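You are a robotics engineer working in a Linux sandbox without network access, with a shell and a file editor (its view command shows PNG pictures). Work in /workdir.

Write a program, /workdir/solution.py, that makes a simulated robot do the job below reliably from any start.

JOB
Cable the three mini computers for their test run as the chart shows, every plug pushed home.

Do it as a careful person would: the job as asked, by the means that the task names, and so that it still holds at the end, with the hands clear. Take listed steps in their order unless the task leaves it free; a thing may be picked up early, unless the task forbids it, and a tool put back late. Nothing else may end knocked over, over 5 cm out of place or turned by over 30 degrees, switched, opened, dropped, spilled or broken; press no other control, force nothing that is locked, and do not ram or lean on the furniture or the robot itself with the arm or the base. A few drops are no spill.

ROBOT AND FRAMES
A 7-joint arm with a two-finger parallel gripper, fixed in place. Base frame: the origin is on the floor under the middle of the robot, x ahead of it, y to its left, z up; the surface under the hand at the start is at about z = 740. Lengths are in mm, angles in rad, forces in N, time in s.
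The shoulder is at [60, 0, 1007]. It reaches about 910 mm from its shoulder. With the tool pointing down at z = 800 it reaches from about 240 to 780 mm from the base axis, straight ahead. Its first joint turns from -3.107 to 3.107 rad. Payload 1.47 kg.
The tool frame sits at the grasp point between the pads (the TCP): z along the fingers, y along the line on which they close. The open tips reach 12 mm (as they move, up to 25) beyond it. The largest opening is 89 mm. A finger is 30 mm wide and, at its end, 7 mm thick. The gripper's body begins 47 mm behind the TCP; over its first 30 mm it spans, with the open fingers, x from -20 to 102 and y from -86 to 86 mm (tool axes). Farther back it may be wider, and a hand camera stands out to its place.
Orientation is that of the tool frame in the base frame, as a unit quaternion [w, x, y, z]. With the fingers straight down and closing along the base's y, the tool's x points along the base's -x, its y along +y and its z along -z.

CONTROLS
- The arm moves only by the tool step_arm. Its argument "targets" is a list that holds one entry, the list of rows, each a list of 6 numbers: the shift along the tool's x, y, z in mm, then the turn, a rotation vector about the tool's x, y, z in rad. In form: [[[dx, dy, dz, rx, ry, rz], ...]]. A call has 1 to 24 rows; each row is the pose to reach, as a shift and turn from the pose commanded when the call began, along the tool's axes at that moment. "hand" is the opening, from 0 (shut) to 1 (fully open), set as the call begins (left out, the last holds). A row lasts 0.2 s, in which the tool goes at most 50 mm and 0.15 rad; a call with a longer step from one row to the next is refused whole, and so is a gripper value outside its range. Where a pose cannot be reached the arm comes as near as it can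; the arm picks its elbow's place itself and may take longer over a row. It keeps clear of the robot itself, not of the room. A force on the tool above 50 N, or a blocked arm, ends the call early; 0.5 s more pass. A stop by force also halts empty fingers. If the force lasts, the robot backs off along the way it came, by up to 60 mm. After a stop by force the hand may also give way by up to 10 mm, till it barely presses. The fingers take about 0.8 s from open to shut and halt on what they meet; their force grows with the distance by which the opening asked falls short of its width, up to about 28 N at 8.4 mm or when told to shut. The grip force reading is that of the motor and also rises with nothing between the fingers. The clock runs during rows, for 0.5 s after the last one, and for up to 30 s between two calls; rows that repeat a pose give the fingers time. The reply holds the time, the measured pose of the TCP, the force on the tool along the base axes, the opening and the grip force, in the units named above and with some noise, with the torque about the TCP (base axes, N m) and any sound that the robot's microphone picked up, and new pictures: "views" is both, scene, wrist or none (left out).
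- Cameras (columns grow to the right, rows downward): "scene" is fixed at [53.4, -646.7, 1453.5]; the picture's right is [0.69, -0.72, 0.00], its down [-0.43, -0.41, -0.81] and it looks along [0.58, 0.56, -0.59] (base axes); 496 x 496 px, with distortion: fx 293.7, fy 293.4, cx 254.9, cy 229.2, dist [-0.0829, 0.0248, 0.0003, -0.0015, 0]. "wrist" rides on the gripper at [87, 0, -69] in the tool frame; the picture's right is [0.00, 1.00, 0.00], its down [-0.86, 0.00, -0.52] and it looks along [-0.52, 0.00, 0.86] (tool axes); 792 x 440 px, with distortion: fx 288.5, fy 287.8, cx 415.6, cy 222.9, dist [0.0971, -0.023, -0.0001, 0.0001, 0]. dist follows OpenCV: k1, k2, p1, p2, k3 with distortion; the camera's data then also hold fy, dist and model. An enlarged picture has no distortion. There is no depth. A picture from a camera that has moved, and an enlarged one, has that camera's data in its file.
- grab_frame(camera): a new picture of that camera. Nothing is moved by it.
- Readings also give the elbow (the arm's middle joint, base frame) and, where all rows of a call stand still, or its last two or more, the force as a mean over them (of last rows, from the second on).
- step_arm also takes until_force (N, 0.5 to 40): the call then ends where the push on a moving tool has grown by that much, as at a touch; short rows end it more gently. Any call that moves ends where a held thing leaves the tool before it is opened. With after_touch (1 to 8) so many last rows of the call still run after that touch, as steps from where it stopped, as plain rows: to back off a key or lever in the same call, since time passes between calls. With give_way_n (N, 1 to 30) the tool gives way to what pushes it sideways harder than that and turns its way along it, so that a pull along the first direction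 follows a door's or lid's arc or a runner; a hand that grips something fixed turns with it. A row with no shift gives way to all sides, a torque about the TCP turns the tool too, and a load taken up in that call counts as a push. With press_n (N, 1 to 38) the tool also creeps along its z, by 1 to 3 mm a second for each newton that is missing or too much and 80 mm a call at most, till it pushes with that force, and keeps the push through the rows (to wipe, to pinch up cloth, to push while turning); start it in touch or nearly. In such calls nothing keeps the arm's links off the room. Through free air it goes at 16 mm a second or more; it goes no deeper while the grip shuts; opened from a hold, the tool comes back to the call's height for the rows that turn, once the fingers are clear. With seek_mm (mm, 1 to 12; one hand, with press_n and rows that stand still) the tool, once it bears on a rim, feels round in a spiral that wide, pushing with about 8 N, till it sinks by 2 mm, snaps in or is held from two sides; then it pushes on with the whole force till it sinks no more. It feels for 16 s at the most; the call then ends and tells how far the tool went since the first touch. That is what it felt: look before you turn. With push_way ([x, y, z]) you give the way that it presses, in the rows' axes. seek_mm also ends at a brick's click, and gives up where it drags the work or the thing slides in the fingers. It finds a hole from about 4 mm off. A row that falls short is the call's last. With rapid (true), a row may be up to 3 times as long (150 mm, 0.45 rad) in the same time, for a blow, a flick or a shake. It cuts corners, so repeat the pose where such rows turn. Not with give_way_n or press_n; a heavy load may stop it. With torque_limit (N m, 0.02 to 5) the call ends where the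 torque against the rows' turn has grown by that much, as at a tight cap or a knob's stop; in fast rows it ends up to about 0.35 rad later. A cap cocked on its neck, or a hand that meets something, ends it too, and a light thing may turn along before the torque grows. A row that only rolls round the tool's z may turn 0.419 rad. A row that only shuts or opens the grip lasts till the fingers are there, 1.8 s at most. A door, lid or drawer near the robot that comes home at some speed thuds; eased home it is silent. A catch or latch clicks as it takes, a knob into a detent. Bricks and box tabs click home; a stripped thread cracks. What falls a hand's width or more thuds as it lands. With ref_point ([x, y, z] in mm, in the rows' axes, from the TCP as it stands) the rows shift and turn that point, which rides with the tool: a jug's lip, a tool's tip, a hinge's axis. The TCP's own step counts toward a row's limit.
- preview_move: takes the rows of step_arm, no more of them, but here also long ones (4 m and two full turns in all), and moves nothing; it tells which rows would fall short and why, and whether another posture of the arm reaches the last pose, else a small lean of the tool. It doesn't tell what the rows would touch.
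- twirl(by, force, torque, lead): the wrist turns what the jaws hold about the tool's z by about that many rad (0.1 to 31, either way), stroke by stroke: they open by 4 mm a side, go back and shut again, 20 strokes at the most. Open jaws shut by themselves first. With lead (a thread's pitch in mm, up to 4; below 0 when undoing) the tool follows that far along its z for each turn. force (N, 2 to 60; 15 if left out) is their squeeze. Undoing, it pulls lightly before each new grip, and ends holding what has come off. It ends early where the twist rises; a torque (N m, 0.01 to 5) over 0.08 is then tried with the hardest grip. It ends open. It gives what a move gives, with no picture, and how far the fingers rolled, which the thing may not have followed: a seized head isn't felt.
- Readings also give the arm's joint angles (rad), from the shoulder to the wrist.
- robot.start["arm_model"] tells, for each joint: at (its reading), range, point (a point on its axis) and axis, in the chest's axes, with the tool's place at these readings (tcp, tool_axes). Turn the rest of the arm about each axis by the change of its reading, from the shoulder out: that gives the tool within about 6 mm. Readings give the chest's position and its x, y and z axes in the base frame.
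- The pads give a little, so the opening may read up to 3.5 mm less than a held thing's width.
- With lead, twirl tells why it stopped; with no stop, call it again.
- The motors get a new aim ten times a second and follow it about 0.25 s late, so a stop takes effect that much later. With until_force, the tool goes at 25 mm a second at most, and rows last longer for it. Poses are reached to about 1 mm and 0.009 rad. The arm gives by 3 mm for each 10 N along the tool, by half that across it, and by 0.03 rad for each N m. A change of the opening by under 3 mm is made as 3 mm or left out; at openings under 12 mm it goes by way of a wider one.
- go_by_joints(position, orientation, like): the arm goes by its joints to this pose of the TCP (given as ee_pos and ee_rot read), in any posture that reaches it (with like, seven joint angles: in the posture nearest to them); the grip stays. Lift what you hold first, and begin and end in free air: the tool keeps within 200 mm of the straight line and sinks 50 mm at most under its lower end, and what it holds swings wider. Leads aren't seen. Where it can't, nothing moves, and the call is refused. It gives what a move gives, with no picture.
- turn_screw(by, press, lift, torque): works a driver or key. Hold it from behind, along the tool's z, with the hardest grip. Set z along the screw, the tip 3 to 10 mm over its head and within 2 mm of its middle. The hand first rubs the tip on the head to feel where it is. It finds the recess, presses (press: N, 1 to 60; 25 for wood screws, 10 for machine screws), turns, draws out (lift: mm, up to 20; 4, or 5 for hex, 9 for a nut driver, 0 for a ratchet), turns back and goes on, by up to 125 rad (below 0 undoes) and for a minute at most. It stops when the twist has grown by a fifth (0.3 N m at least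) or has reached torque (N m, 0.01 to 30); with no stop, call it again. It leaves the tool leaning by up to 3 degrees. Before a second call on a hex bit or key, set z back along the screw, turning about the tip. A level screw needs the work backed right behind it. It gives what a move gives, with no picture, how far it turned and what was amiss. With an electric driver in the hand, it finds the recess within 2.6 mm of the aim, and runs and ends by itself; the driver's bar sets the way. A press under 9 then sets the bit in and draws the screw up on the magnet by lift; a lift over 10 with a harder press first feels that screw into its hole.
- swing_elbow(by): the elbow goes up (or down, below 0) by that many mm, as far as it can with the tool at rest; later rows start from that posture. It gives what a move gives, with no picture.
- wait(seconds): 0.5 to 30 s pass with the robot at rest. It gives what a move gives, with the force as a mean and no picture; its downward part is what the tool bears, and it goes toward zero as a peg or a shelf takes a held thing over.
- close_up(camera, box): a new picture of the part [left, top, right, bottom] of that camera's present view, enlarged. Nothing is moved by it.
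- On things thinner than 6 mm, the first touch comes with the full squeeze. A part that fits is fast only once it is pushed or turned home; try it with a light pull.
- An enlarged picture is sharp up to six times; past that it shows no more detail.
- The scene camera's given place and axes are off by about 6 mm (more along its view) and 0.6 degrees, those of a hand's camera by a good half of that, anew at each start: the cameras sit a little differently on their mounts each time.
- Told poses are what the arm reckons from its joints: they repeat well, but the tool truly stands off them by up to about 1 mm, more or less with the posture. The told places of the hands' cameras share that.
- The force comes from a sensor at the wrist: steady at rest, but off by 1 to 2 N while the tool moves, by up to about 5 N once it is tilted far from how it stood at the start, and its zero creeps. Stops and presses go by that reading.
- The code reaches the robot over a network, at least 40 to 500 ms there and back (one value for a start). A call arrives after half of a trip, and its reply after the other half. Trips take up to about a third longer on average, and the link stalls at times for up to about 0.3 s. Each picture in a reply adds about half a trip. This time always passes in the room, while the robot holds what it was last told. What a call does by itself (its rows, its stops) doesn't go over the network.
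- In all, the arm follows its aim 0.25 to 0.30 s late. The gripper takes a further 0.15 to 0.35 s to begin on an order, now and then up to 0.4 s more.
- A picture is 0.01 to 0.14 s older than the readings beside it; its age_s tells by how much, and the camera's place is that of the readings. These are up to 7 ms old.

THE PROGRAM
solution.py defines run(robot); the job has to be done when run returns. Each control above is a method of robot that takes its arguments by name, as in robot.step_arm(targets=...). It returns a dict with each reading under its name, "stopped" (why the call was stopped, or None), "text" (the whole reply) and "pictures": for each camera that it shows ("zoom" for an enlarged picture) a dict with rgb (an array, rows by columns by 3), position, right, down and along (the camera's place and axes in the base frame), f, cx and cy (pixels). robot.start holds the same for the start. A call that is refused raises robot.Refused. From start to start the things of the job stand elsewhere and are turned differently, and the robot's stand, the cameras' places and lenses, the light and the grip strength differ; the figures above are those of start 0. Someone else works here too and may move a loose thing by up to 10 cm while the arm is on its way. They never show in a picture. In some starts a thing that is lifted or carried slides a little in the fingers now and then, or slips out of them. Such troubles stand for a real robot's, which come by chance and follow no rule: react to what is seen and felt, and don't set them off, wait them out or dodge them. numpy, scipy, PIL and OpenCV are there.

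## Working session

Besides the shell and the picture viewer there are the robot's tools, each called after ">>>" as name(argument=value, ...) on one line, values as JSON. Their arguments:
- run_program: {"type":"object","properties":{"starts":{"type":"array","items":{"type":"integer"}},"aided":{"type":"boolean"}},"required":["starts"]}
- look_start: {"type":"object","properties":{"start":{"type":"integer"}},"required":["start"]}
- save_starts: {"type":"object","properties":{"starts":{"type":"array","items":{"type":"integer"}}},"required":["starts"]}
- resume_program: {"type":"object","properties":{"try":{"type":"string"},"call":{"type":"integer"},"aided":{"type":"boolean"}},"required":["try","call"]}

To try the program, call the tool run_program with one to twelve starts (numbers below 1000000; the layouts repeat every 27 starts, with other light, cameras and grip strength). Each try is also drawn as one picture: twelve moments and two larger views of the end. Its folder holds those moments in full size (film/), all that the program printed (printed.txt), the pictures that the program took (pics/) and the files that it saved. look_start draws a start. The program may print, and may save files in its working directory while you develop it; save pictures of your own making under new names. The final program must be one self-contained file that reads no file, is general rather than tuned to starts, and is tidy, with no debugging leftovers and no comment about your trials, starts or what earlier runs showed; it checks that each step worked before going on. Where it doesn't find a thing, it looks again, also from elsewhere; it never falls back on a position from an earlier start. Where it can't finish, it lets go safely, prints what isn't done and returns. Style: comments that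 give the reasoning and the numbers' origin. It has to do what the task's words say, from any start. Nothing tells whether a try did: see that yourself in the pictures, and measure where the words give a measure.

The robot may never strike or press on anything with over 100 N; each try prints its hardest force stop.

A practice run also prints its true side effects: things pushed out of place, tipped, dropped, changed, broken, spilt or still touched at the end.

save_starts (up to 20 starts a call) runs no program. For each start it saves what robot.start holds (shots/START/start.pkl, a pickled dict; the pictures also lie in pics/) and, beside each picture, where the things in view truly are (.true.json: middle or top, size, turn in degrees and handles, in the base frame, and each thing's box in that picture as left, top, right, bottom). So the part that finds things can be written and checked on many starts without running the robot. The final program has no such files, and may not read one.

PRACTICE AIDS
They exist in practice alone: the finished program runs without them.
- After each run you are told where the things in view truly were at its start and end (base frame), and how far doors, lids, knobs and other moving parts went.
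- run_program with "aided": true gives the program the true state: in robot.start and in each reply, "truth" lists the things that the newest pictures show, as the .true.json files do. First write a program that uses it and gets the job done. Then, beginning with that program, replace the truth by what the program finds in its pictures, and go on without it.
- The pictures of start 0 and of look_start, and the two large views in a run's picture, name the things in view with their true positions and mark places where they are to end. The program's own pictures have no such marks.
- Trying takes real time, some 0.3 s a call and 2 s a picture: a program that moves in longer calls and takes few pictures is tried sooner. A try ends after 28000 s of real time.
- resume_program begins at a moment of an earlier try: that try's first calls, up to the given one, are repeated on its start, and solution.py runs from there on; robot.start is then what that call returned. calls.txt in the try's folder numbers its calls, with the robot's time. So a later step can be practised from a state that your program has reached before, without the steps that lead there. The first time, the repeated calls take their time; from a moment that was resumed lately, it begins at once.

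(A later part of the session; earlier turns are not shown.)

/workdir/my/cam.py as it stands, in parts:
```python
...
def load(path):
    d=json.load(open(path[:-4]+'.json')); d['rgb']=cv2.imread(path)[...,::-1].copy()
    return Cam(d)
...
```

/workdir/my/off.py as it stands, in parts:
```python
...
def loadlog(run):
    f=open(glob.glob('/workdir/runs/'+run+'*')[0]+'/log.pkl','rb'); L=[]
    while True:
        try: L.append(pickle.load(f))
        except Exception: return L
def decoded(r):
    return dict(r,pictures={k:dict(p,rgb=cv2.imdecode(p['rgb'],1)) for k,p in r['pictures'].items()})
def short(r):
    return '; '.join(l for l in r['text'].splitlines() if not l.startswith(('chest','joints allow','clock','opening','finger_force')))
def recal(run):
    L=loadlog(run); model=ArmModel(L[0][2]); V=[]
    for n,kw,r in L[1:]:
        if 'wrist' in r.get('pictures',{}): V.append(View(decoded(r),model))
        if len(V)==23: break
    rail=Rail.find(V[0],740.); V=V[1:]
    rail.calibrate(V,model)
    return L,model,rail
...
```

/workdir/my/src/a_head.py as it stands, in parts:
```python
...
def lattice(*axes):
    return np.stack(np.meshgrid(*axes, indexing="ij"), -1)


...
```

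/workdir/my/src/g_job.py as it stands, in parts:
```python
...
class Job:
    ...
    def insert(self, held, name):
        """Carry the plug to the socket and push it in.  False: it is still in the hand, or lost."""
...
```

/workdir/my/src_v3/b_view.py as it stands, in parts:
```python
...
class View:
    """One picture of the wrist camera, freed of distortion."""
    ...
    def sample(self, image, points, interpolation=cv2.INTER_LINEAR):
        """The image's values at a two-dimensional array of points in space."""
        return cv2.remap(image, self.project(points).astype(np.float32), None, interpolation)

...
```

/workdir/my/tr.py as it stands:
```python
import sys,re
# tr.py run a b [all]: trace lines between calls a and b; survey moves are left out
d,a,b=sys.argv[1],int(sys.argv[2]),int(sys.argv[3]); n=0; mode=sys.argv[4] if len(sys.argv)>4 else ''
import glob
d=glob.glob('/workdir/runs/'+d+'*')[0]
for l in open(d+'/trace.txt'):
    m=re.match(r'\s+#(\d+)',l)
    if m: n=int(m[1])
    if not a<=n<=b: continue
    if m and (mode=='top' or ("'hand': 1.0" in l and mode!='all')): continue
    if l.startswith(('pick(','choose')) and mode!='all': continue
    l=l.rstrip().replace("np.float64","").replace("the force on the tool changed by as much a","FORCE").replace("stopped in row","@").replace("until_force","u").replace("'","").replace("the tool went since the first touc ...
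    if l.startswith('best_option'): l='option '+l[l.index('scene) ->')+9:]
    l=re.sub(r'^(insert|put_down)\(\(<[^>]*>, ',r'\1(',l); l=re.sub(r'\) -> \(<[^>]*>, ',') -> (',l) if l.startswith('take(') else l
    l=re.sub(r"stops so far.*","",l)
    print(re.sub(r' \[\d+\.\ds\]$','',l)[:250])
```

View /workdir/runs/013_start41/film.png

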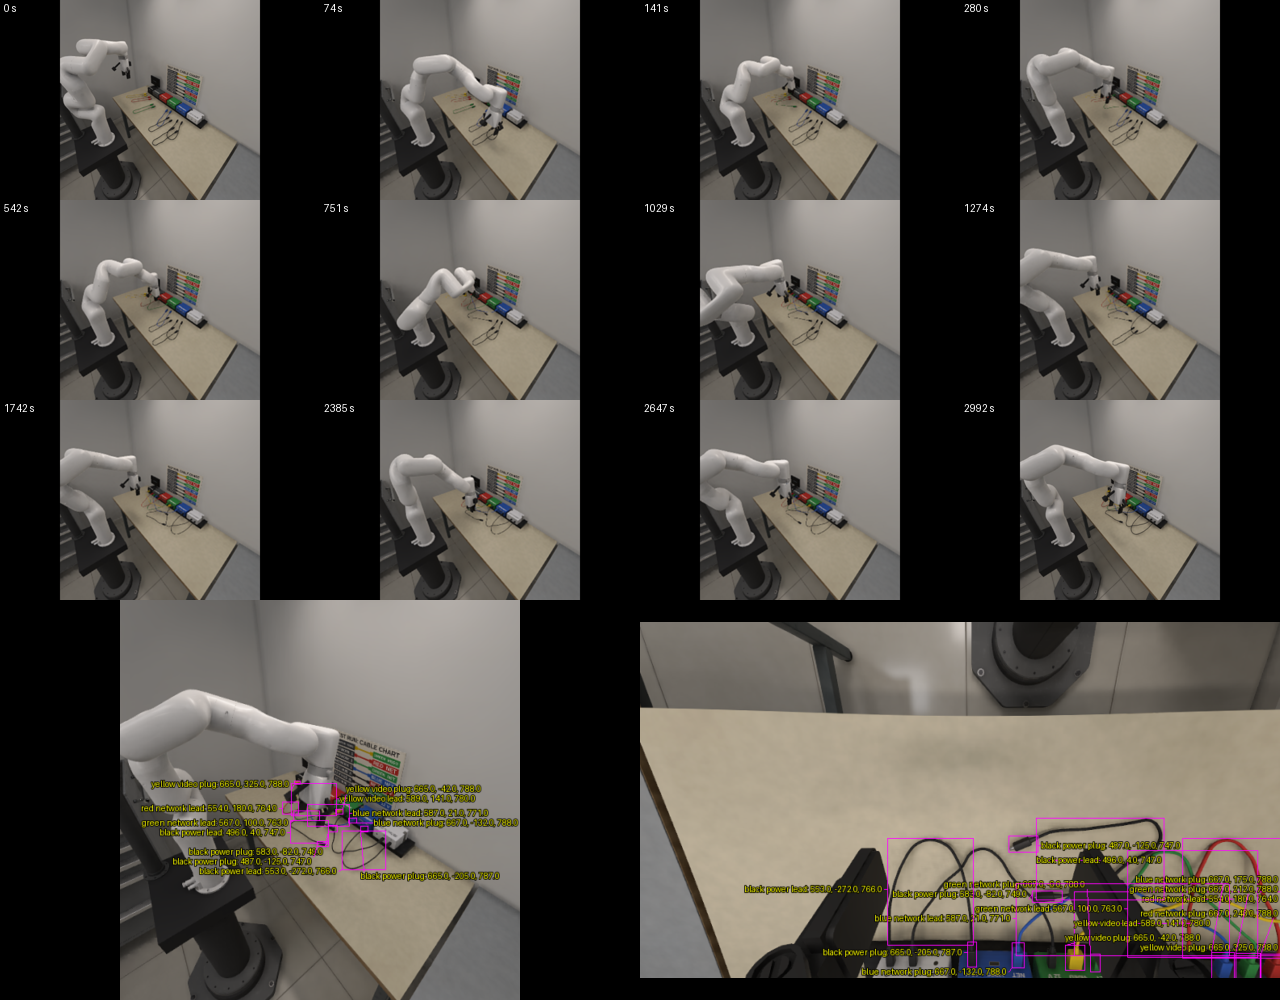

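```bash
cd /workdir && ls shots/0 shots/0/pics; python3 -c "
import json
for f in ['000_scene','000_wrist']:
    d=json.load(open('shots/0/pics/%s.true.json'%f))
    for t in (d if isinstance(d,list) else d.get('things',d)): print({k:v for k,v in t.items() if k!='box'})
" | cut -c1-200; cat my/off.py
```

```text
shots/0:
pics
start.pkl

shots/0/pics:
000_scene.json
000_scene.png
000_scene.true.json
000_wrist.json
000_wrist.png
000_wrist.true.json
{'name': 'yellow video lead', 'centre': [443.0, 257.0, 743.0], 'corners': [[350.0, 256.0, 742.0], [545.0, 221.0, 746.0], [551.0, 263.0, 746.0], [357.0, 285.0, 742.0]], 'top_z': 746.0}
{'name': 'yellow video plug', 'centre': [572.0, 260.0, 746.0], 'size': [21.0, 12.0, 48.0], 'yaw': -98.0, 'tilt': 90, 'foot_top_z': [740.0, 752.0]}
{'name': 'yellow video plug', 'centre': [567.0, 218.0, 746.0], 'size': [21.0, 12.0, 48.0], 'yaw': -98.0, 'tilt': 90, 'foot_top_z': [740.0, 752.0]}
{'name': 'red network lead', 'centre': [457.0, 114.0, 743.0], 'corners': [[378.0, 111.0, 742.0], [385.0, 80.0, 742.0], [555.0, 112.0, 746.0], [546.0, 153.0, 746.0]], 'top_z': 746.0}
{'name': 'red network plug', 'centre': [570.0, 158.0, 746.0], 'size': [15.0, 13.0, 52.0], 'yaw': -79.0, 'tilt': 90, 'foot_top_z': [740.0, 753.0]}
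{'name': 'red network plug', 'centre': [578.0, 117.0, 746.0], 'size': [15.0, 13.0, 52.0], 'yaw': -79.0, 'tilt': 90, 'foot_top_z': [740.0, 753.0]}
{'name': 'green network lead', 'centre': [483.0, 14.0, 743.0], 'corners': [[403.0, 2.0, 742.0], [576.0, -17.0, 746.0], [580.0, 25.0, 746.0], [403.0, 38.0, 742.0]], 'top_z': 746.0}
{'name': 'green network plug', 'centre': [604.0, 23.0, 746.0], 'size': [15.0, 13.0, 52.0], 'yaw': -96.0, 'tilt': 90, 'foot_top_z': [740.0, 753.0]}
{'name': 'green network plug', 'centre': [600.0, -19.0, 746.0], 'size': [15.0, 13.0, 52.0], 'yaw': -96.0, 'tilt': 90, 'foot_top_z': [740.0, 753.0]}
{'name': 'blue network lead', 'centre': [409.0, -110.0, 743.0], 'corners': [[325.0, -107.0, 742.0], [333.0, -136.0, 742.0], [505.0, -122.0, 746.0], [502.0, -80.0, 746.0]], 'top_z': 746.0}
{'name': 'blue network plug', 'centre': [526.0, -78.0, 746.0], 'size': [15.0, 13.0, 52.0], 'yaw': -85.0, 'tilt': 90, 'foot_top_z': [740.0, 753.0]}
{'name': 'blue network plug', 'centre': [529.0, -120.0, 746.0], 'size': [15.0, 13.0, 52.0], 'yaw': -85.0, 'tilt': 90, 'foot_top_z': [740.0, 753.0]}
{'name': 'black power lead', 'centre': [493.0, -159.0, 743.0], 'corners': [[409.0, -175.0, 742.0], [582.0, -188.0, 746.0], [592.0, -147.0, 746.0], [414.0, -139.0, 742.0]], 'top_z': 746.0}
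{'name': 'black power plug', 'centre': [614.0, -152.0, 746.0], 'size': [12.0, 12.0, 48.0], 'yaw': -103.0, 'tilt': 90, 'foot_top_z': [740.0, 752.0]}
{'name': 'black power plug', 'centre': [604.0, -193.0, 746.0], 'size': [12.0, 12.0, 48.0], 'yaw': -103.0, 'tilt': 90, 'foot_top_z': [740.0, 752.0]}
{'name': 'black power lead', 'centre': [497.0, -261.0, 743.0], 'corners': [[416.0, -258.0, 742.0], [583.0, -307.0, 746.0], [594.0, -266.0, 746.0], [425.0, -227.0, 742.0]], 'top_z': 746.0}
{'name': 'yellow video lead', 'centre': [443.0, 257.0, 743.0], 'corners': [[350.0, 256.0, 742.0], [545.0, 221.0, 746.0], [551.0, 263.0, 746.0], [357.0, 285.0, 742.0]], 'top_z': 746.0}
{'name': 'yellow video plug', 'centre': [572.0, 260.0, 746.0], 'size': [21.0, 12.0, 48.0], 'yaw': -98.0, 'tilt': 90, 'foot_top_z': [740.0, 752.0]}
{'name': 'yellow video plug', 'centre': [567.0, 218.0, 746.0], 'size': [21.0, 12.0, 48.0], 'yaw': -98.0, 'tilt': 90, 'foot_top_z': [740.0, 752.0]}
{'name': 'red network lead', 'centre': [457.0, 114.0, 743.0], 'corners': [[378.0, 111.0, 742.0], [385.0, 80.0, 742.0], [555.0, 112.0, 746.0], [546.0, 153.0, 746.0]], 'top_z': 746.0}
{'name': 'red network plug', 'centre': [570.0, 158.0, 746.0], 'size': [15.0, 13.0, 52.0], 'yaw': -79.0, 'tilt': 90, 'foot_top_z': [740.0, 753.0]}
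{'name': 'red network plug', 'centre': [578.0, 117.0, 746.0], 'size': [15.0, 13.0, 52.0], 'yaw': -79.0, 'tilt': 90, 'foot_top_z': [740.0, 753.0]}
{'name': 'green network lead', 'centre': [483.0, 14.0, 743.0], 'corners': [[403.0, 2.0, 742.0], [576.0, -17.0, 746.0], [580.0, 25.0, 746.0], [403.0, 38.0, 742.0]], 'top_z': 746.0}
{'name': 'green network plug', 'centre': [604.0, 23.0, 746.0], 'size': [15.0, 13.0, 52.0], 'yaw': -96.0, 'tilt': 90, 'foot_top_z': [740.0, 753.0]}
{'name': 'green network plug', 'centre': [600.0, -19.0, 746.0], 'size': [15.0, 13.0, 52.0], 'yaw': -96.0, 'tilt': 90, 'foot_top_z': [740.0, 753.0]}
{'name': 'blue network lead', 'centre': [409.0, -110.0, 743.0], 'corners': [[325.0, -107.0, 742.0], [333.0, -136.0, 742.0], [505.0, -122.0, 746.0], [502.0, -80.0, 746.0]], 'top_z': 746.0}
{'name': 'blue network plug', 'centre': [526.0, -78.0, 746.0], 'size': [15.0, 13.0, 52.0], 'yaw': -85.0, 'tilt': 90, 'foot_top_z': [740.0, 753.0]}
{'name': 'blue network plug', 'centre': [529.0, -120.0, 746.0], 'size': [15.0, 13.0, 52.0], 'yaw': -85.0, 'tilt': 90, 'foot_top_z': [740.0, 753.0]}
{'name': 'black power lead', 'centre': [493.0, -159.0, 743.0], 'corners': [[409.0, -175.0, 742.0], [582.0, -188.0, 746.0], [592.0, -147.0, 746.0], [414.0, -139.0, 742.0]], 'top_z': 746.0}
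{'name': 'black power plug', 'centre': [614.0, -152.0, 746.0], 'size': [12.0, 12.0, 48.0], 'yaw': -103.0, 'tilt': 90, 'foot_top_z': [740.0, 752.0]}
{'name': 'black power plug', 'centre': [604.0, -193.0, 746.0], 'size': [12.0, 12.0, 48.0], 'yaw': -103.0, 'tilt': 90, 'foot_top_z': [740.0, 752.0]}
{'name': 'black power lead', 'centre': [497.0, -261.0, 743.0], 'corners': [[416.0, -258.0, 742.0], [583.0, -307.0, 746.0], [594.0, -266.0, 746.0], [425.0, -227.0, 742.0]], 'top_z': 746.0}
# offline harness: execute the src files into one namespace
import glob,pickle,os,sys,time
_src=''.join(open(f).read() for f in sorted(glob.glob('/workdir/my/src/*.py')))
exec(compile(_src,'src','exec'))
np.set_printoptions(suppress=True,precision=2,linewidth=200)
S7=(10,18,23,12,3,20,25,4,22,8,13,24)
PAL=np.array([(90,90,90),(235,235,235),(0,200,230),(40,40,220),(40,170,40),(220,90,30),(0,0,0)],np.uint8)
def load7(st):
    s,log=pickle.load(open(f'/workdir/runs/007_start{st}/log.pkl','rb'))
    mount=ArmModel(s); V=[View(r,mount) for t,r in log if t in('over','cal')]
    rail=Rail.find(V[0],740.); g=rail.state[:2].copy(); ok=rail.calibrate(V,mount); assert ok
    views=[View(r,mount).label(rail) for t,r in log if t=='survey']
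    T=[]
    for t,r in log:
        for q in r['truth']:
            if 'plug' in q['name'] and not any(np.linalg.norm(np.array(q['centre'])-o['centre'])<5 for o in T): T.append(q)
    return rail,mount,views,T,g
def topview(sc,k=2):
    c=sc.cells; occ=c>BENCH; top=c.shape[2]-1-occ[...,::-1].argmax(-1)
    lab=np.where(occ.any(-1),np.take_along_axis(c,top[...,None],-1)[...,0],np.where(sc.well_seen,1,0))
    im=PAL[lab].astype(float); h=np.where(occ.any(-1),top,0)[...,None]/30.
    im=(im*(1-h)+h*np.array([255,0,255])).astype(np.uint8)
    im=cv2.resize(im[::-1,::-1],None,fx=k,fy=k,interpolation=cv2.INTER_NEAREST)
    def px(p):
        p=np.asarray(p,float); i=(p[...,:2]-sc.origin[:2])/sc.CELL[:2]
        return np.stack([(c.shape[1]-0.5-i[...,1])*k,(c.shape[0]-0.5-i[...,0])*k],-1).round().astype(np.int32)
    return im,px
def drawplug(im,px,p,col=(255,0,255),txt=None):
    h=p.half; c=np.array([(1,1),(1,-1),(-1,-1),(-1,1)])*h[:2]@p.axes[:,:2].T+p.centre
    cv2.polylines(im,[px(c)],True,col,1); cv2.line(im,tuple(map(int,px(p.centre))),tuple(map(int,px(p.centre+24*p.axes[:,0]))),col,1)
    cv2.putText(im,txt or '%.2f'%p.score,tuple(map(int,px(p.centre+32*p.axes[:,0])+[-12,0])),0,0.4,col,1)
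def truthplug(q):
    col={'yel':YELLOW,'red':RED,'gre':GREEN,'blu':BLUE,'bla':BLACK}[q['name'][:3]]
    a=np.radians(q['yaw']+90); c=np.array(q['centre'])+heading(a)*(12-KIND[col].nose)/2
    return col,c,a
def crop(v,p,half=45,k=3):
    u=v.project(p.centre if hasattr(p,'centre') else np.array(p,float)); M=np.array([[k,0,k*(half-u[0])],[0,k,k*(half-u[1])]],float); n=2*half*k
    a=cv2.warpAffine(v.rgb[...,::-1],M,(n,n),flags=cv2.INTER_NEAREST); b=cv2.warpAffine(PAL[v.labels],M,(n,n),flags=cv2.INTER_NEAREST)
    if hasattr(p,'centre'):
        for q in v.project(p.outline(v.position)[0])@M[:,:2].T+M[:,2]:
            for im in(a,b): cv2.circle(im,tuple(map(int,q.round())),1,(255,0,255),-1)
    return np.vstack([a,b])
def nearviews(views,c,n=6):
    c=np.array(c,float)
    return sorted((v for v in views if v.sample(v.labels,c[None,None],0)),key=lambda v:np.linalg.norm(v.position-c))[:n]
def loadlog(run):
    f=open(glob.glob('/workdir/runs/'+run+'*')[0]+'/log.pkl','rb'); L=[]
    while True:
        try: L.append(pickle.load(f))
        except Exception: return L
def decoded(r):
    return dict(r,pictures={k:dict(p,rgb=cv2.imdecode(p['rgb'],1)) for k,p in r['pictures'].items()})
def short(r):
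    return '; '.join(l for l in r['text'].splitlines() if not l.startswith(('chest','joints allow','clock','opening','finger_force')))
def recal(run):
    L=loadlog(run); model=ArmModel(L[0][2]); V=[]
    for n,kw,r in L[1:]:
        if 'wrist' in r.get('pictures',{}): V.append(View(decoded(r),model))
        if len(V)==23: break
    rail=Rail.find(V[0],740.); V=V[1:]
    rail.calibrate(V,model)
    return L,model,rail
def takes(run):
    """(call number of the hover picture, colour, centre, yaw, pitch, roll, score) for each take"""
    import re
    out=[]; n=hover=0
    for l in open(glob.glob('/workdir/runs/'+run+'*')[0]+'/trace.txt'):
        m=re.match(r'\s+#(\d+)',l)
        if m: n=int(m[1])
        m=re.match(r'take\(<(\w+) \[ *([-\d.]+) +([-\d.]+) +([-\d.]+) *\] y(\S+) p(\S+) r(\S+) s(\S+) >',l)
        if m and float(m[8])>0: out.append((n,'? bench yellow red green blue black'.split().index(m[1]),np.array(m.groups()[1:4],float),*np.radians(np.array(m.groups()[4:7],float)),float(m[8])))
    return out
def lastviews(L,model,rail,n,k=7):
    idx=[i for i in range(n,0,-1) if 'wrist' in L[i][2].get('pictures',{}) and L[i][2].get('opening',99)>80][:k]
    return [View(decoded(L[i][2]),model).label(rail) for i in idx]
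```

```bash
cd /workdir/my && cat > wall.py <<'P'
from off import *
L,model,rail=recal('013_start42')
V=[View(decoded(r),model) for n,kw,r in L[1:60] if 'wrist' in r.get('pictures',{})][:23]
print(rail.state[:3])
# plane sweep: photo-consistency of the region over the boxes for planes x = face + d
def patch(v,d,y0,y1,z0,z1):
    P=lattice((rail.state[0]+d,),np.arange(y1,y0,-1.),np.arange(z1,z0,-1.))[0].transpose(1,0,2)+(0,rail.state[1],rail.bench)
    return v.sample(v.rgb,P),v.sample(v.inside.astype(np.uint8),P)
for name,box in (('chart',(-150,150,110,200)),('monitor',(330,400,85,130))):
    res=[]
    for d in range(0,220,5):
        ps=[patch(v,d,*box) for v in V]; ps=[p.astype(float).mean(-1) for p,m in ps if m.mean()>0.98]
        if len(ps)>1:
            ps=[(p-p.mean())/(p.std()+1e-6) for p in ps]; res.append((round(float(np.mean(ps,0).std()),2),d,len(ps)))
    print(name,sorted(res)[::-1][:5])
cv2.imwrite('w.png',np.vstack([np.hstack([V[i].rgb[...,::-1] for i in r]) for r in ((0,1),(2,12),(13,16))]))
P
python3 wall.py
```

```text
[679.08 -41.54 787.1 ]
chart [(0.81, 115, 5), (0.77, 120, 5), (0.74, 125, 5), (0.71, 130, 5), (0.71, 110, 5)]
monitor [(0.82, 190, 5), (0.8, 185, 5), (0.8, 85, 6), (0.79, 195, 5), (0.78, 80, 5)]
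```

View /workdir/my/w.png

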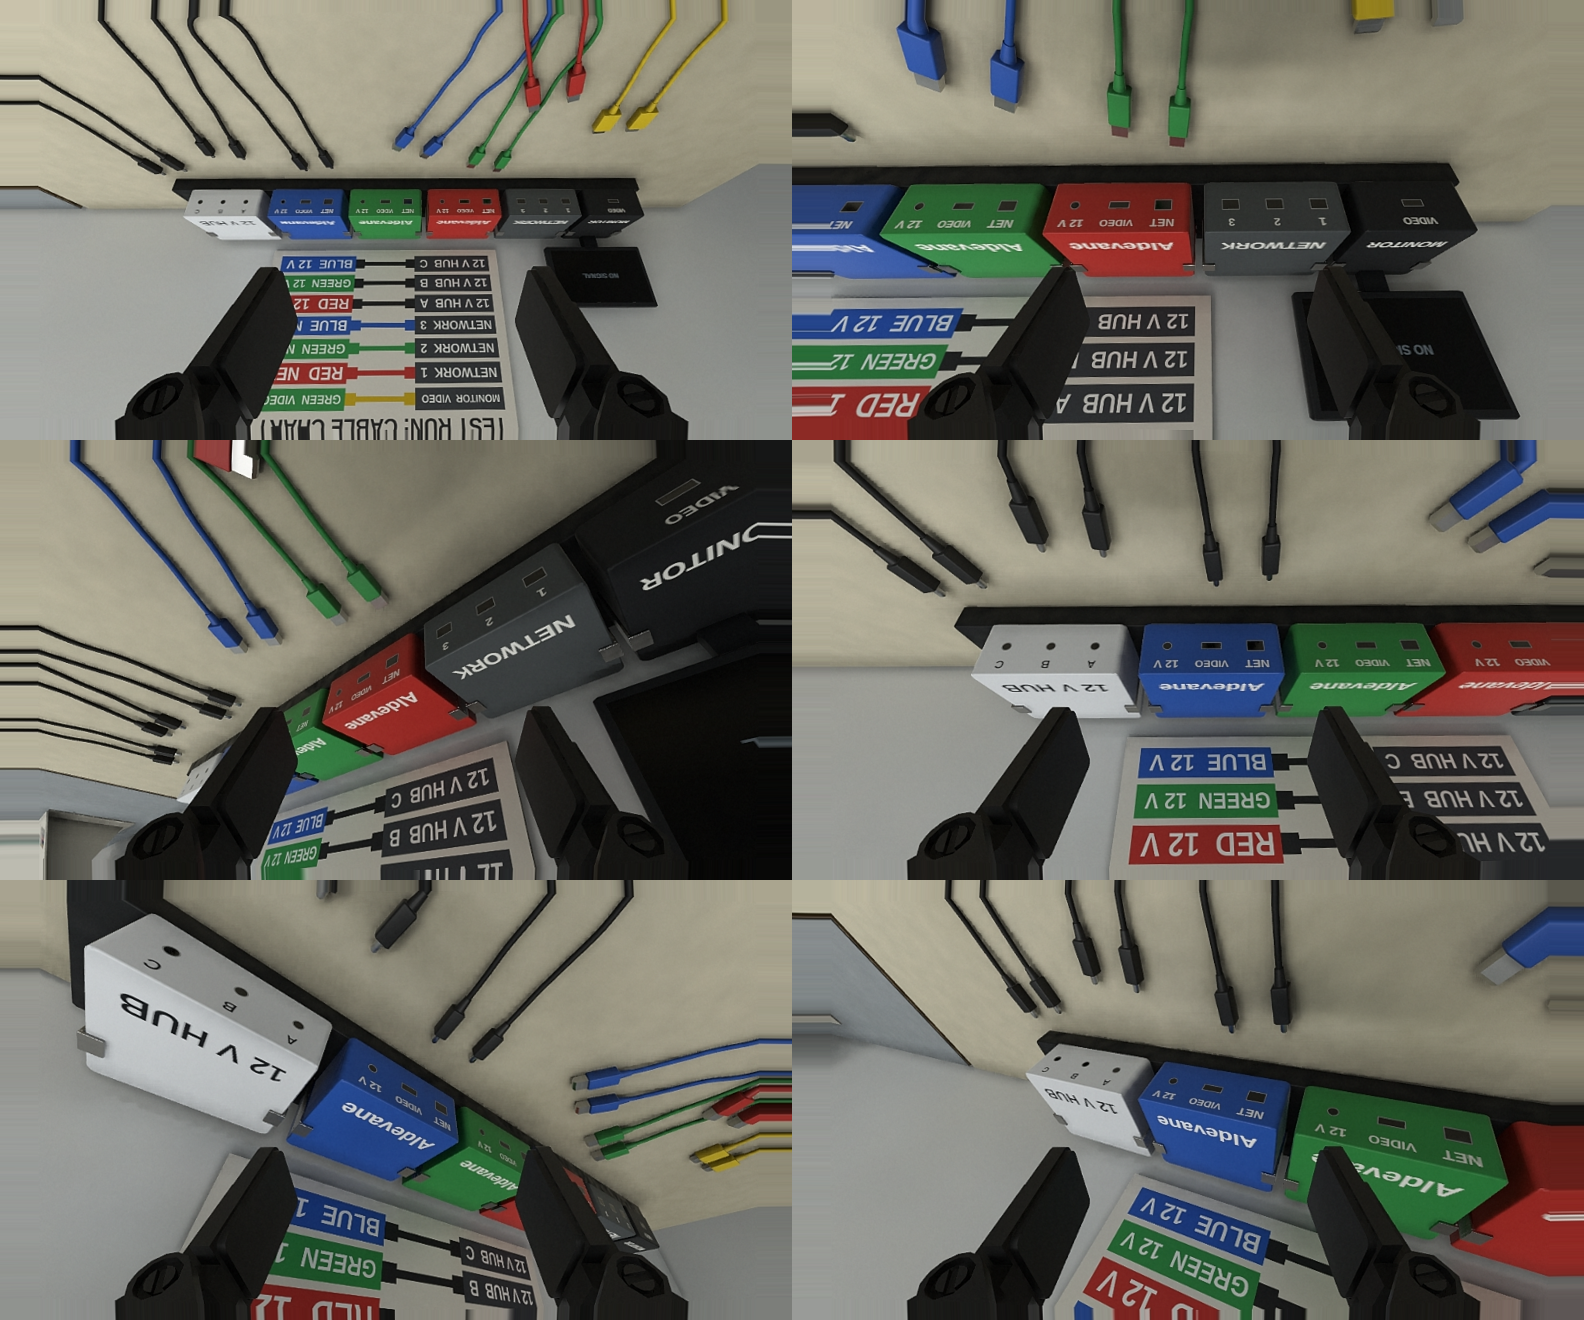

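```bash
cd /workdir/my && python3 tr.py 013_start41 68 95 | cut -c1-150; echo; python3 tr.py 013_start43 78 91 | cut -c1-150; grep -n "above 50\|50 N" /workdir/runs/013_start44/trace.txt | head -3 | cut -c1-250
```

```text
#68 195s {u: 5.0} [566.4, 88.5, 781.8] F [-0.4, -0.1, 0.0] op 24.4 j 0.18 -1.934
#69 197s {u: 4} [567.1, 87.6, 766.3] F [-0.3, 0.0, -0.1] op 24.4 j 0.213 -1.948
#70 199s {hand: 0.0} [567.2, 87.6, 766.5] F [-0.3, 0.0, -0.2] op 14.8 j 0.211 -1.951
take(<green [572.4  81.3 746.5] y-52 p0 r-0 s0.96 >, <grasp c0.2 b6 (5, 5) t0.08  e[0. 0.]>) -> ([-6.5  0.  20.9], 0.08)
#71 203s {u: 5.0} [567.1, 87.8, 844.6] F [-0.4, -0.1, -0.3] op 14.8 j 0.199 -1.972
#72 209s {u: 5.0} [635.3, -6.4, 846.2] F [-0.3, 0.1, -0.5] op 15.1 j -0.222 -3.054
#73 211s {u: 5.0} [634.9, -7.1, 808.0] F [-0.8, -0.1, -0.4] op 15.1 j -0.248 -3.033
#74 214s {u: 3.5} [646.5, -6.7, 808.0] F [0.2, 1.5, -0.9] op 15.1 j -0.239 -3.03  @ 10: the force on the tool changed by as much
#75 216s {} [646.2, -5.0, 807.9] F [-1.2, -6.3, 0.0] op 15.1 j -0.227 -3.004
#76 218s {} [646.1, -5.4, 808.0] F [-1.9, -2.1, -1.3] op 15.1 j -0.236 -3.021
is_caught([-0.8 -0.1 -0.4]) -> True
enter([645.1  -7.  808.5], [[-1.  -0.   0.1]
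 [-0.   1.   0. ]
 [-0.1 -0.  -1. ]], [1. 0. 0.], [-0.8 -0.1 -0.4]) -> True
push_home([1. 0. 0.], [-0.8 -0.1 -0.4]) -> False
#77 220s {} [646.2, -5.0, 807.8] F [-1.9, -6.9, 0.6] op 15.1 j -0.229 -3.004
#78 222s {} [645.9, -6.4, 808.4] F [-0.3, -0.2, -0.3] op 15.1 j -0.241 -3.026
is_caught([-0.8 -0.1 -0.4]) -> True
insert([-6.5  0.  20.9], 0.08), GREEN NET) -> True
#79 224s {hand: 0.26} [645.8, -6.7, 808.2] F [-0.3, -0.4, -0.1] op 22.9 j -0.241 -3.026
#80 226s {u: 5.0} [639.4, -6.6, 844.8] F [0.0, -0.2, -0.2] op 22.9 j -0.26 -3.04
#82 229s {} [638.9, -6.8, 898.4] F [-0.1, -0.3, -0.4] op 88.7 j -0.276 -3.065
#84 236s go_b {} [379.4, 79.8, 1000.1] F [-0.1, -0.5, -0.1] op 88.7 j 0.154 -2.937
#85 240s {hand: 0.31} [619.9, -7.7, 859.6] F [-0.4, -0.3, -0.1] op 27.5 j 2.054 -2.484
#86 244s {u: 5.0} [619.8, -7.0, 809.0] F [-0.3, -0.3, 0.0] op 27.5 j 2.08 -2.452
#87 246s {hand: 0.1} [619.8, -7.3, 808.5] F [-0.2, -0.4, 0.1] op 9.6 j 2.08 -2.45
#88 250s {u: 3.5} [639.3, -7.2, 808.4] F [-0.3, -0.1, -0.1] op 9.6 j 2.14 -2.471
#89 252s {hand: 0.26} [639.2, -7.1, 808.5] F [-0.2, -0.1, -0.2] op 22.9 j 2.138 -2.471
#90 254s {u: 5.0} [658.1, -7.6, 806.5] F [-0.4, -0.4, -0.2] op 22.9 j 2.199 -2.506
#91 256s {hand: 0.0} [658.0, -7.6, 806.5] F [-0.3, -0.3, -0.2] op 0.0 j 2.199 -2.506
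#92 259s {u: 35} [628.3, -7.6, 806.0] F [-0.2, -0.2, -0.2] op 0.0 j 2.107 -2.464
#93 261s {hand: (0.28)} [628.4, -7.7, 805.9] F [-0.1, -0.2, -0.1] op 24.9 j 2.107 -2.464
#94 264s {u: 5.0} [621.4, -7.9, 844.8] F [-0.4, -0.3, -0.3] op 24.9 j 2.066 -2.478
put_down([-5.9  0.2 19.8], 0.08), [595.2  -7.1 787. ], 0.00) -> None
unplug(<green [635.5  -7.  746.5] y0 p0 r0 s0.90 >, 0.08) -> None
press_again(GREEN NET) -> None

#78 179s {} [640.4, 44.3, 900.6] F [-0.1, 0.6, 0.1] op 88.8 j -0.408 -2.88
#80 182s go_b {} [380.0, 80.8, 1000.3] F [0.0, 0.3, 0.1] op 88.8 j 0.164 -2.925
#81 185s {hand: 0.31} [620.8, 44.5, 859.0] F [0.0, 0.5, 0.5] op 27.9 j 0.087 -3.06
#82 188s {u: 5.0} [619.9, 44.3, 808.2] F [0.3, 0.4, 0.0] op 27.9 j 0.079 -3.056
#83 190s {hand: 0.1} [619.9, 44.5, 808.2] F [0.1, 0.4, 0.1] op 10.0 j 0.079 -3.054
#84 193s {u: 3.5} [640.6, 43.6, 808.4] F [0.3, 0.6, 0.4] op 10.0 j 0.021 -3.019
#85 194s {hand: 0.26} [640.5, 43.6, 808.4] F [0.4, 0.6, 0.4] op 22.8 j 0.021 -3.019
#86 196s {u: 5.0} [658.5, 44.7, 805.4] F [-0.2, 0.5, 0.5] op 22.8 j -0.035 -2.995
#87 198s {hand: 0.0} [658.6, 44.6, 805.4] F [0.2, 1.2, 0.3] op 0.0 j -0.035 -2.995
#88 201s {u: 35} [629.2, 44.3, 805.7] F [0.2, 0.5, 0.1] op 0.0 j -0.045 -2.988
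#89 202s {hand: (0.28)} [629.3, 44.3, 805.7] F [0.2, 0.5, 0.2] op 24.8 j -0.045 -2.988
#90 204s {u: 5.0} [622.7, 44.5, 844.1] F [0.2, 0.5, 0.2] op 24.8 j -0.058 -2.997
put_down([-6.2 -0.4 19.1], 0.08), [596.2  44.3 786.8], -0.00) -> None
unplug(<green [636.8  44.  746.3] y-0 p-0 r0 s0.90 >, 0.08) -> None
press_again(GREEN NET) -> None
267:      #204 445s step {'until_force': 4} [553.2, -148.6, 769.3] F [-0.4, -0.3, 0.0] op 11.9 j -0.051 2.967  stopped in row 4: the force on the tool passed its limit at  stops so far: 2, the hardest at 50 N
268:      #205 446s step {'hand': np.float64(0.25)} [553.3, -148.7, 769.4] F [-0.4, -0.1, 0.1] op 22.0 j -0.051 2.967   stops so far: 2, the hardest at 50 N
269:      #206 450s step {'until_force': 5.0} [547.7, -148.5, 844.1] F [-0.1, -0.3, -0.1] op 22.0 j -0.005 3.023   stops so far: 2, the hardest at 50 N
```

```bash
cd /workdir/my && python3 tr.py 013_start44 186 228 | cut -c1-170; python3 - <<'P'
from off import *
L=loadlog('013_start44')
for i in (202,203,204): print(short(L[i][2])[:700]); print(np.round(L[i][1]['targets'][0],1)[:,:3].tolist())
P
```

```text
#187 400s {hand: (0.25)} [626.5, -154.1, 847.2] F [-0.6, -0.3, -0.1] op 22.0 j -0.211 2.578   
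#188 403s {u: 5.0} [631.5, -153.0, 782.4] F [-0.5, -0.4, 0.0] op 22.0 j -0.236 2.569   
#189 405s {u: 4} [632.8, -152.9, 766.6] F [-0.8, -0.2, 1.5] op 22.0 j -0.234 2.567   
#190 406s {hand: 0.0} [632.7, -152.9, 766.6] F [-0.6, -0.2, 0.7] op 11.9 j -0.234 2.567   
take(<black [ 640.4 -150.9  745.8] y13 p0 r-0 s0.91 >, <grasp c0.2 b6 (5, 5) t0.08  e[0. 0.]>) -> ([-6.5  0.  21.3], 0.08)
#191 410s {u: 5.0} [632.7, -152.4, 845.2] F [-0.3, -0.1, -0.3] op 11.9 j -0.215 2.578   
#192 417s {u: 5.0} [639.0, -299.5, 846.4] F [-0.3, -0.4, -0.4] op 11.9 j -0.396 2.567   
#193 419s {u: 5.0} [639.3, -299.5, 808.0] F [-0.4, -0.2, 0.3] op 11.9 j -0.393 2.564   
#194 420s {u: 5.0} [639.6, -299.7, 808.7] F [-0.4, -0.6, 0.1] op 11.9 j -0.393 2.564   
#195 422s {u: 3.5} [649.5, -299.6, 807.8] F [0.2, -0.8, -0.5] op 11.9 j -0.387 2.574  @ 9: FORCE 
#196 424s {} [649.0, -297.6, 808.2] F [-1.9, -6.0, -0.1] op 11.9 j -0.377 2.585   
#197 425s {} [648.9, -298.0, 807.9] F [-0.7, -1.0, 1.0] op 11.9 j -0.384 2.569   
is_caught([-0.4 -0.6  0.1]) -> True
enter([ 649.1 -299.2  808.8], [[-1.  -0.   0.1]
 [-0.   1.   0. ]
 [-0.1  0.  -1. ]], [1. 0. 0.], [-0.4 -0.6  0.1]) -> True
push_home([1. 0. 0.], [-0.4 -0.6  0.1]) -> False
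#198 427s {} [648.2, -295.4, 807.1] F [-4.4, -4.0, 1.2] op 11.9 j -0.374 2.585   
#199 428s {} [648.2, -295.9, 807.9] F [-0.5, -1.2, -0.2] op 11.9 j -0.38 2.573   
is_caught([-0.4 -0.6  0.1]) -> False
#200 430s {u: 6} [639.5, -296.6, 807.7] F [-0.4, -0.3, -0.2] op 11.9 j -0.382 2.56   
#201 432s {u: 5.0} [638.2, -299.2, 846.6] F [-0.2, 0.1, -0.3] op 11.9 j -0.38 2.562   
insert([-6.5  0.  21.3], 0.08), HUB B) -> False
free_spot(Lead(<black [ 631.3 -109.9  745.8] y13 p0 r-0 s0.90 > <black [ 640.4 -150.9  745.8] y13 p0 r-0 s0.91 > n79), <black [ 640.4 -150.9  745.8] y13 p0 r-0 s0.91 >, s
#202 440s {u: 5.0} [553.2, -148.0, 846.8] F [0.1, 0.0, 0.1] op 11.9 j -0.084 3.051   
#203 443s {u: 4} [553.2, -148.0, 776.4] F [-0.2, -0.1, 0.4] op 11.9 j -0.099 3.002   
#204 445s {u: 4} [553.2, -148.6, 769.3] F [-0.4, -0.3, 0.0] op 11.9 j -0.051 2.967  @ 4: the force on the tool passed its limit at  
#205 446s {hand: (0.25)} [553.3, -148.7, 769.4] F [-0.4, -0.1, 0.1] op 22.0 j -0.051 2.967   
#206 450s {u: 5.0} [547.7, -148.5, 844.1] F [-0.1, -0.3, -0.1] op 22.0 j -0.005 3.023   
put_down([-6.5  0.  21.3], 0.08), [ 560.5 -150.8  745.8], -0.26) -> None
take_stock(6 views, (5), -14.03) -> (scene, (Lead(<blue [627.8   7.  746.3] y7 p0 r-0 s0.88 > <blue [632.5 -34.6 746.3] y6 p0 r-0 s0.95 > n79)))
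option  (2.55, <blue [627.8   7.  746.3] y7 p0 r-0 s0.88 >, NETWORK 3, -1, <grasp c1.7 b6 (5, 5) t0.08  e[ 0. 36.]>, True)
#214 467s {} [586.1, 103.4, 899.7] F [0.1, -0.9, -1.3] op 88.7 j 0.155 3.042   
#216 477s go_b {} [380.1, 79.7, 999.6] F [-0.2, -0.3, -0.3] op 88.7 j 0.155 -2.93   
#218 483s {hand: (0.28)} [613.8, 42.2, 848.0] F [-0.7, -0.1, 0.3] op 24.9 j 2.133 -2.501   
#219 486s {u: 5.0} [618.4, 41.7, 781.2] F [0.0, -0.5, 0.4] op 24.9 j 2.189 -2.459   
#220 489s {u: 5.0} [618.1, 14.6, 782.1] F [-1.9, 2.8, 0.1] op 24.4 j 2.129 -2.515  @ 1: FORCE 
#221 490s {hand: 0.33} [617.9, 16.0, 781.6] F [-1.2, 3.2, 0.2] op 28.4 j 2.131 -2.517   
#222 493s {u: 5.0} [612.9, 13.0, 845.2] F [0.0, -0.1, 0.1] op 29.3 j 2.072 -2.55   
take(<blue [627.7   7.  746.3] y6 p0 r-0 s0.87 >, <grasp c1.7 b6 (5, 5) t0.08  e[ 0. 36.]>) -> None
#224 496s {} [613.8, 11.5, 900.3] F [-0.2, -0.3, 0.1] op 88.7 j 2.051 -2.592   
#226 504s go_b {} [379.6, -80.3, 1000.2] F [-0.1, 0.0, 0.1] op 88.7 j -0.18 2.923   
ee_pos: [553.2, -148.0, 846.8]; ee_rot: [0.041, 0.132, 0.99, -0.005]; force: [0.1, 0.0, 0.1]; torque: [-0.02, 0.0, -0.01]; joint angles: [-0.084, 0.26, -0.215, 2.114, 0.091, 0.695, 3.051]; elbow: [183.0, -21.9, 1277.0]; stops so far: 1
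[[21.3, 37.7, -1.6], [42.6, 75.3, -3.3], [64.0, 113.0, -4.9], [85.3, 150.7, -6.5]]
ee_pos: [553.2, -148.0, 776.4]; ee_rot: [0.04, 0.132, 0.99, -0.004]; force: [-0.2, -0.1, 0.4]; torque: [0.0, -0.03, -0.01]; joint angles: [-0.099, 0.41, -0.192, 2.142, 0.157, 0.522, 3.002]; elbow: [222.1, -25.8, 1255.0]; stops so far: 1
[[2.9, 0.2, 34.9], [5.7, 0.3, 69.8]]
ee_pos: [553.2, -148.6, 769.3]; ee_rot: [0.04, 0.132, 0.99, -0.004]; force: [-0.4, -0.3, 0.0]; torque: [0.02, -0.06, -0.02]; joint angles: [-0.051, 0.431, -0.239, 2.138, 0.206, 0.51, 2.967]; elbow: [228.1, -21.1, 1251.8]; stops so far: 2, the hardest at 50 N; stopped in row 4: the force on the tool passed its limit at 50 N (the readings are from after the stop); the commanded pose is now the measured one
[[0.2, -0.0, 2.3], [0.4, -0.0, 4.7], [0.6, -0.0, 7.0], [0.8, -0.0, 9.4]]
```

```bash
cd /workdir/runs && grep -h "until_force': 4}" 01*/trace.txt | grep stopped | awk '{print}' | cut -c7-140 | head -30; grep -l "hardest" 0*/trace.txt; python3 - <<'P'
import sys; sys.path.insert(0,'/workdir/my')
from off import *
L=loadlog('013_start44')
print(short(L[220][2])[:600])
P
```

```text
#234 553s step {'until_force': 4} [596.3, -190.6, 765.9] F [-0.1, -0.6, 0.7] op 22.3 j -0.08 2.847  stopped in row 6: the force on the
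#273 642s step {'until_force': 4} [582.0, 60.7, 813.7] F [-1.7, -0.5, -0.4] op 20.4 j -0.276 -2.484  stopped in row 1: the force on th
#274 643s step {'until_force': 4} [581.8, 60.7, 812.3] F [-1.4, -0.3, -0.8] op 20.4 j -0.272 -2.478  stopped in row 3: the force on th
#63 168s step {'until_force': 4} [539.1, 121.8, 770.2] F [-0.1, 0.0, 1.4] op 25.2 j -0.185 -2.077  stopped in row 6: the force on the 
#246 595s step {'until_force': 4} [523.8, 372.7, 791.1] F [0.4, -0.8, 1.2] op 20.7 j -0.045 -2.274  stopped in row 2: the force on the
#247 597s step {'until_force': 4} [523.7, 372.7, 791.1] F [0.5, -0.4, 0.6] op 20.7 j -0.045 -2.274  stopped in row 2: the force on the
#544 1301s step {'until_force': 4} [511.3, -184.7, 771.8] F [2.0, -0.8, 1.5] op 20.0 j 0.0 1.415  stopped in row 6: the force on the t
#335 810s step {'until_force': 4} [578.7, -266.0, 776.9] F [-0.3, 0.4, 0.9] op 19.7 j 0.002 1.681  stopped in row 5: the force on the 
#349 843s step {'until_force': 4} [578.4, -266.9, 769.2] F [0.0, 0.5, 0.6] op 19.9 j -0.012 1.658  stopped in row 6: the force on the 
#522 1182s step {'until_force': 4} [573.6, -238.0, 804.6] F [-2.7, 0.9, 2.8] op 4.0 j -0.251 2.59  stopped in row 1: the force on the 
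#523 1184s step {'until_force': 4} [573.6, -237.3, 803.6] F [-1.6, 0.6, 3.1] op 4.0 j -0.25 2.588  stopped in row 3: the force on the 
#421 930s step {'until_force': 4} [510.9, -184.2, 772.4] F [1.5, -0.6, 0.7] op 20.0 j -0.051 1.454  stopped in row 5: the force on the
#577 1510s step {'until_force': 4} [503.3, -282.6, 770.5] F [-0.7, 0.0, 1.0] op 19.7 j -0.405 2.442  stopped in row 6: the force on th
#653 1710s step {'until_force': 4} [460.8, -140.0, 766.2] F [-0.3, -0.2, -0.3] op 22.0 j -0.244 -1.932  stopped in row 6: the force on
#905 2477s step {'until_force': 4} [497.0, -104.7, 766.1] F [-0.1, -0.1, 0.5] op 21.5 j -0.143 -2.379  stopped in row 6: the force on 
#304 646s step {'until_force': 4} [499.2, 188.9, 777.3] F [0.4, 0.5, 1.6] op 24.8 j 0.058 -2.098  stopped in row 5: the force on the t
#493 1057s step {'until_force': 4} [492.6, -317.3, 766.5] F [0.8, 0.2, 1.6] op 21.6 j -0.319 2.658  stopped in row 6: the force on the
#536 1148s step {'until_force': 4} [561.1, -278.7, 766.4] F [0.2, 0.4, 1.6] op 14.8 j -0.298 2.246  stopped in row 6: the force on the
#555 1186s step {'until_force': 4} [616.9, -241.8, 773.6] F [-3.2, 0.5, 3.2] op 16.8 j -0.365 1.939  stopped in row 5: the force on th
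#204 445s step {'until_force': 4} [553.2, -148.6, 769.3] F [-0.4, -0.3, 0.0] op 11.9 j -0.051 2.967  stopped in row 4: the force on th
#325 738s step {'until_force': 4} [555.5, -152.1, 769.2] F [-0.4, -0.2, 0.5] op 20.3 j -0.202 2.831  stopped in row 6: the force on th
011_start33/trace.txt
013_start44/trace.txt
ee_pos: [618.1, 14.6, 782.1]; ee_rot: [0.041, -0.057, 0.998, 0.003]; force: [-1.9, 2.8, 0.1]; torque: [-0.03, -0.09, -0.03]; joint angles: [2.129, -1.133, -1.843, 1.862, -1.253, 1.141, -2.515]; elbow: [247.1, -203.0, 1117.9]; stops so far: 2, the hardest at 50 N; stopped in row 1: the force on the tool changed by as much as was asked; the commanded pose now lies on the row's line, as far along as the tool got
```

```bash
cd /workdir/runs && python3 -c "
import cv2,numpy as np
ims=[cv2.imread('013_start%d/final.png'%s) for s in (42,43,44)]
cv2.imwrite('/workdir/my/w.png',np.hstack([cv2.resize(i,None,fx=1.3,fy=1.3,interpolation=cv2.INTER_NEAREST) for i in ims]))"; ls 013_start44/film 013_start44/pics | tail -5; ls 013_start44/film
```

```text
751_wrist.png
752_wrist.json
752_wrist.png
753_wrist.json
753_wrist.png
00_0s.png
01_56s.png
02_100s.png
03_163s.png
04_253s.png
05_351s.png
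06_543s.png
07_712s.png
08_882s.png
09_1101s.png
10_1288s.png
11_1579s.png
```

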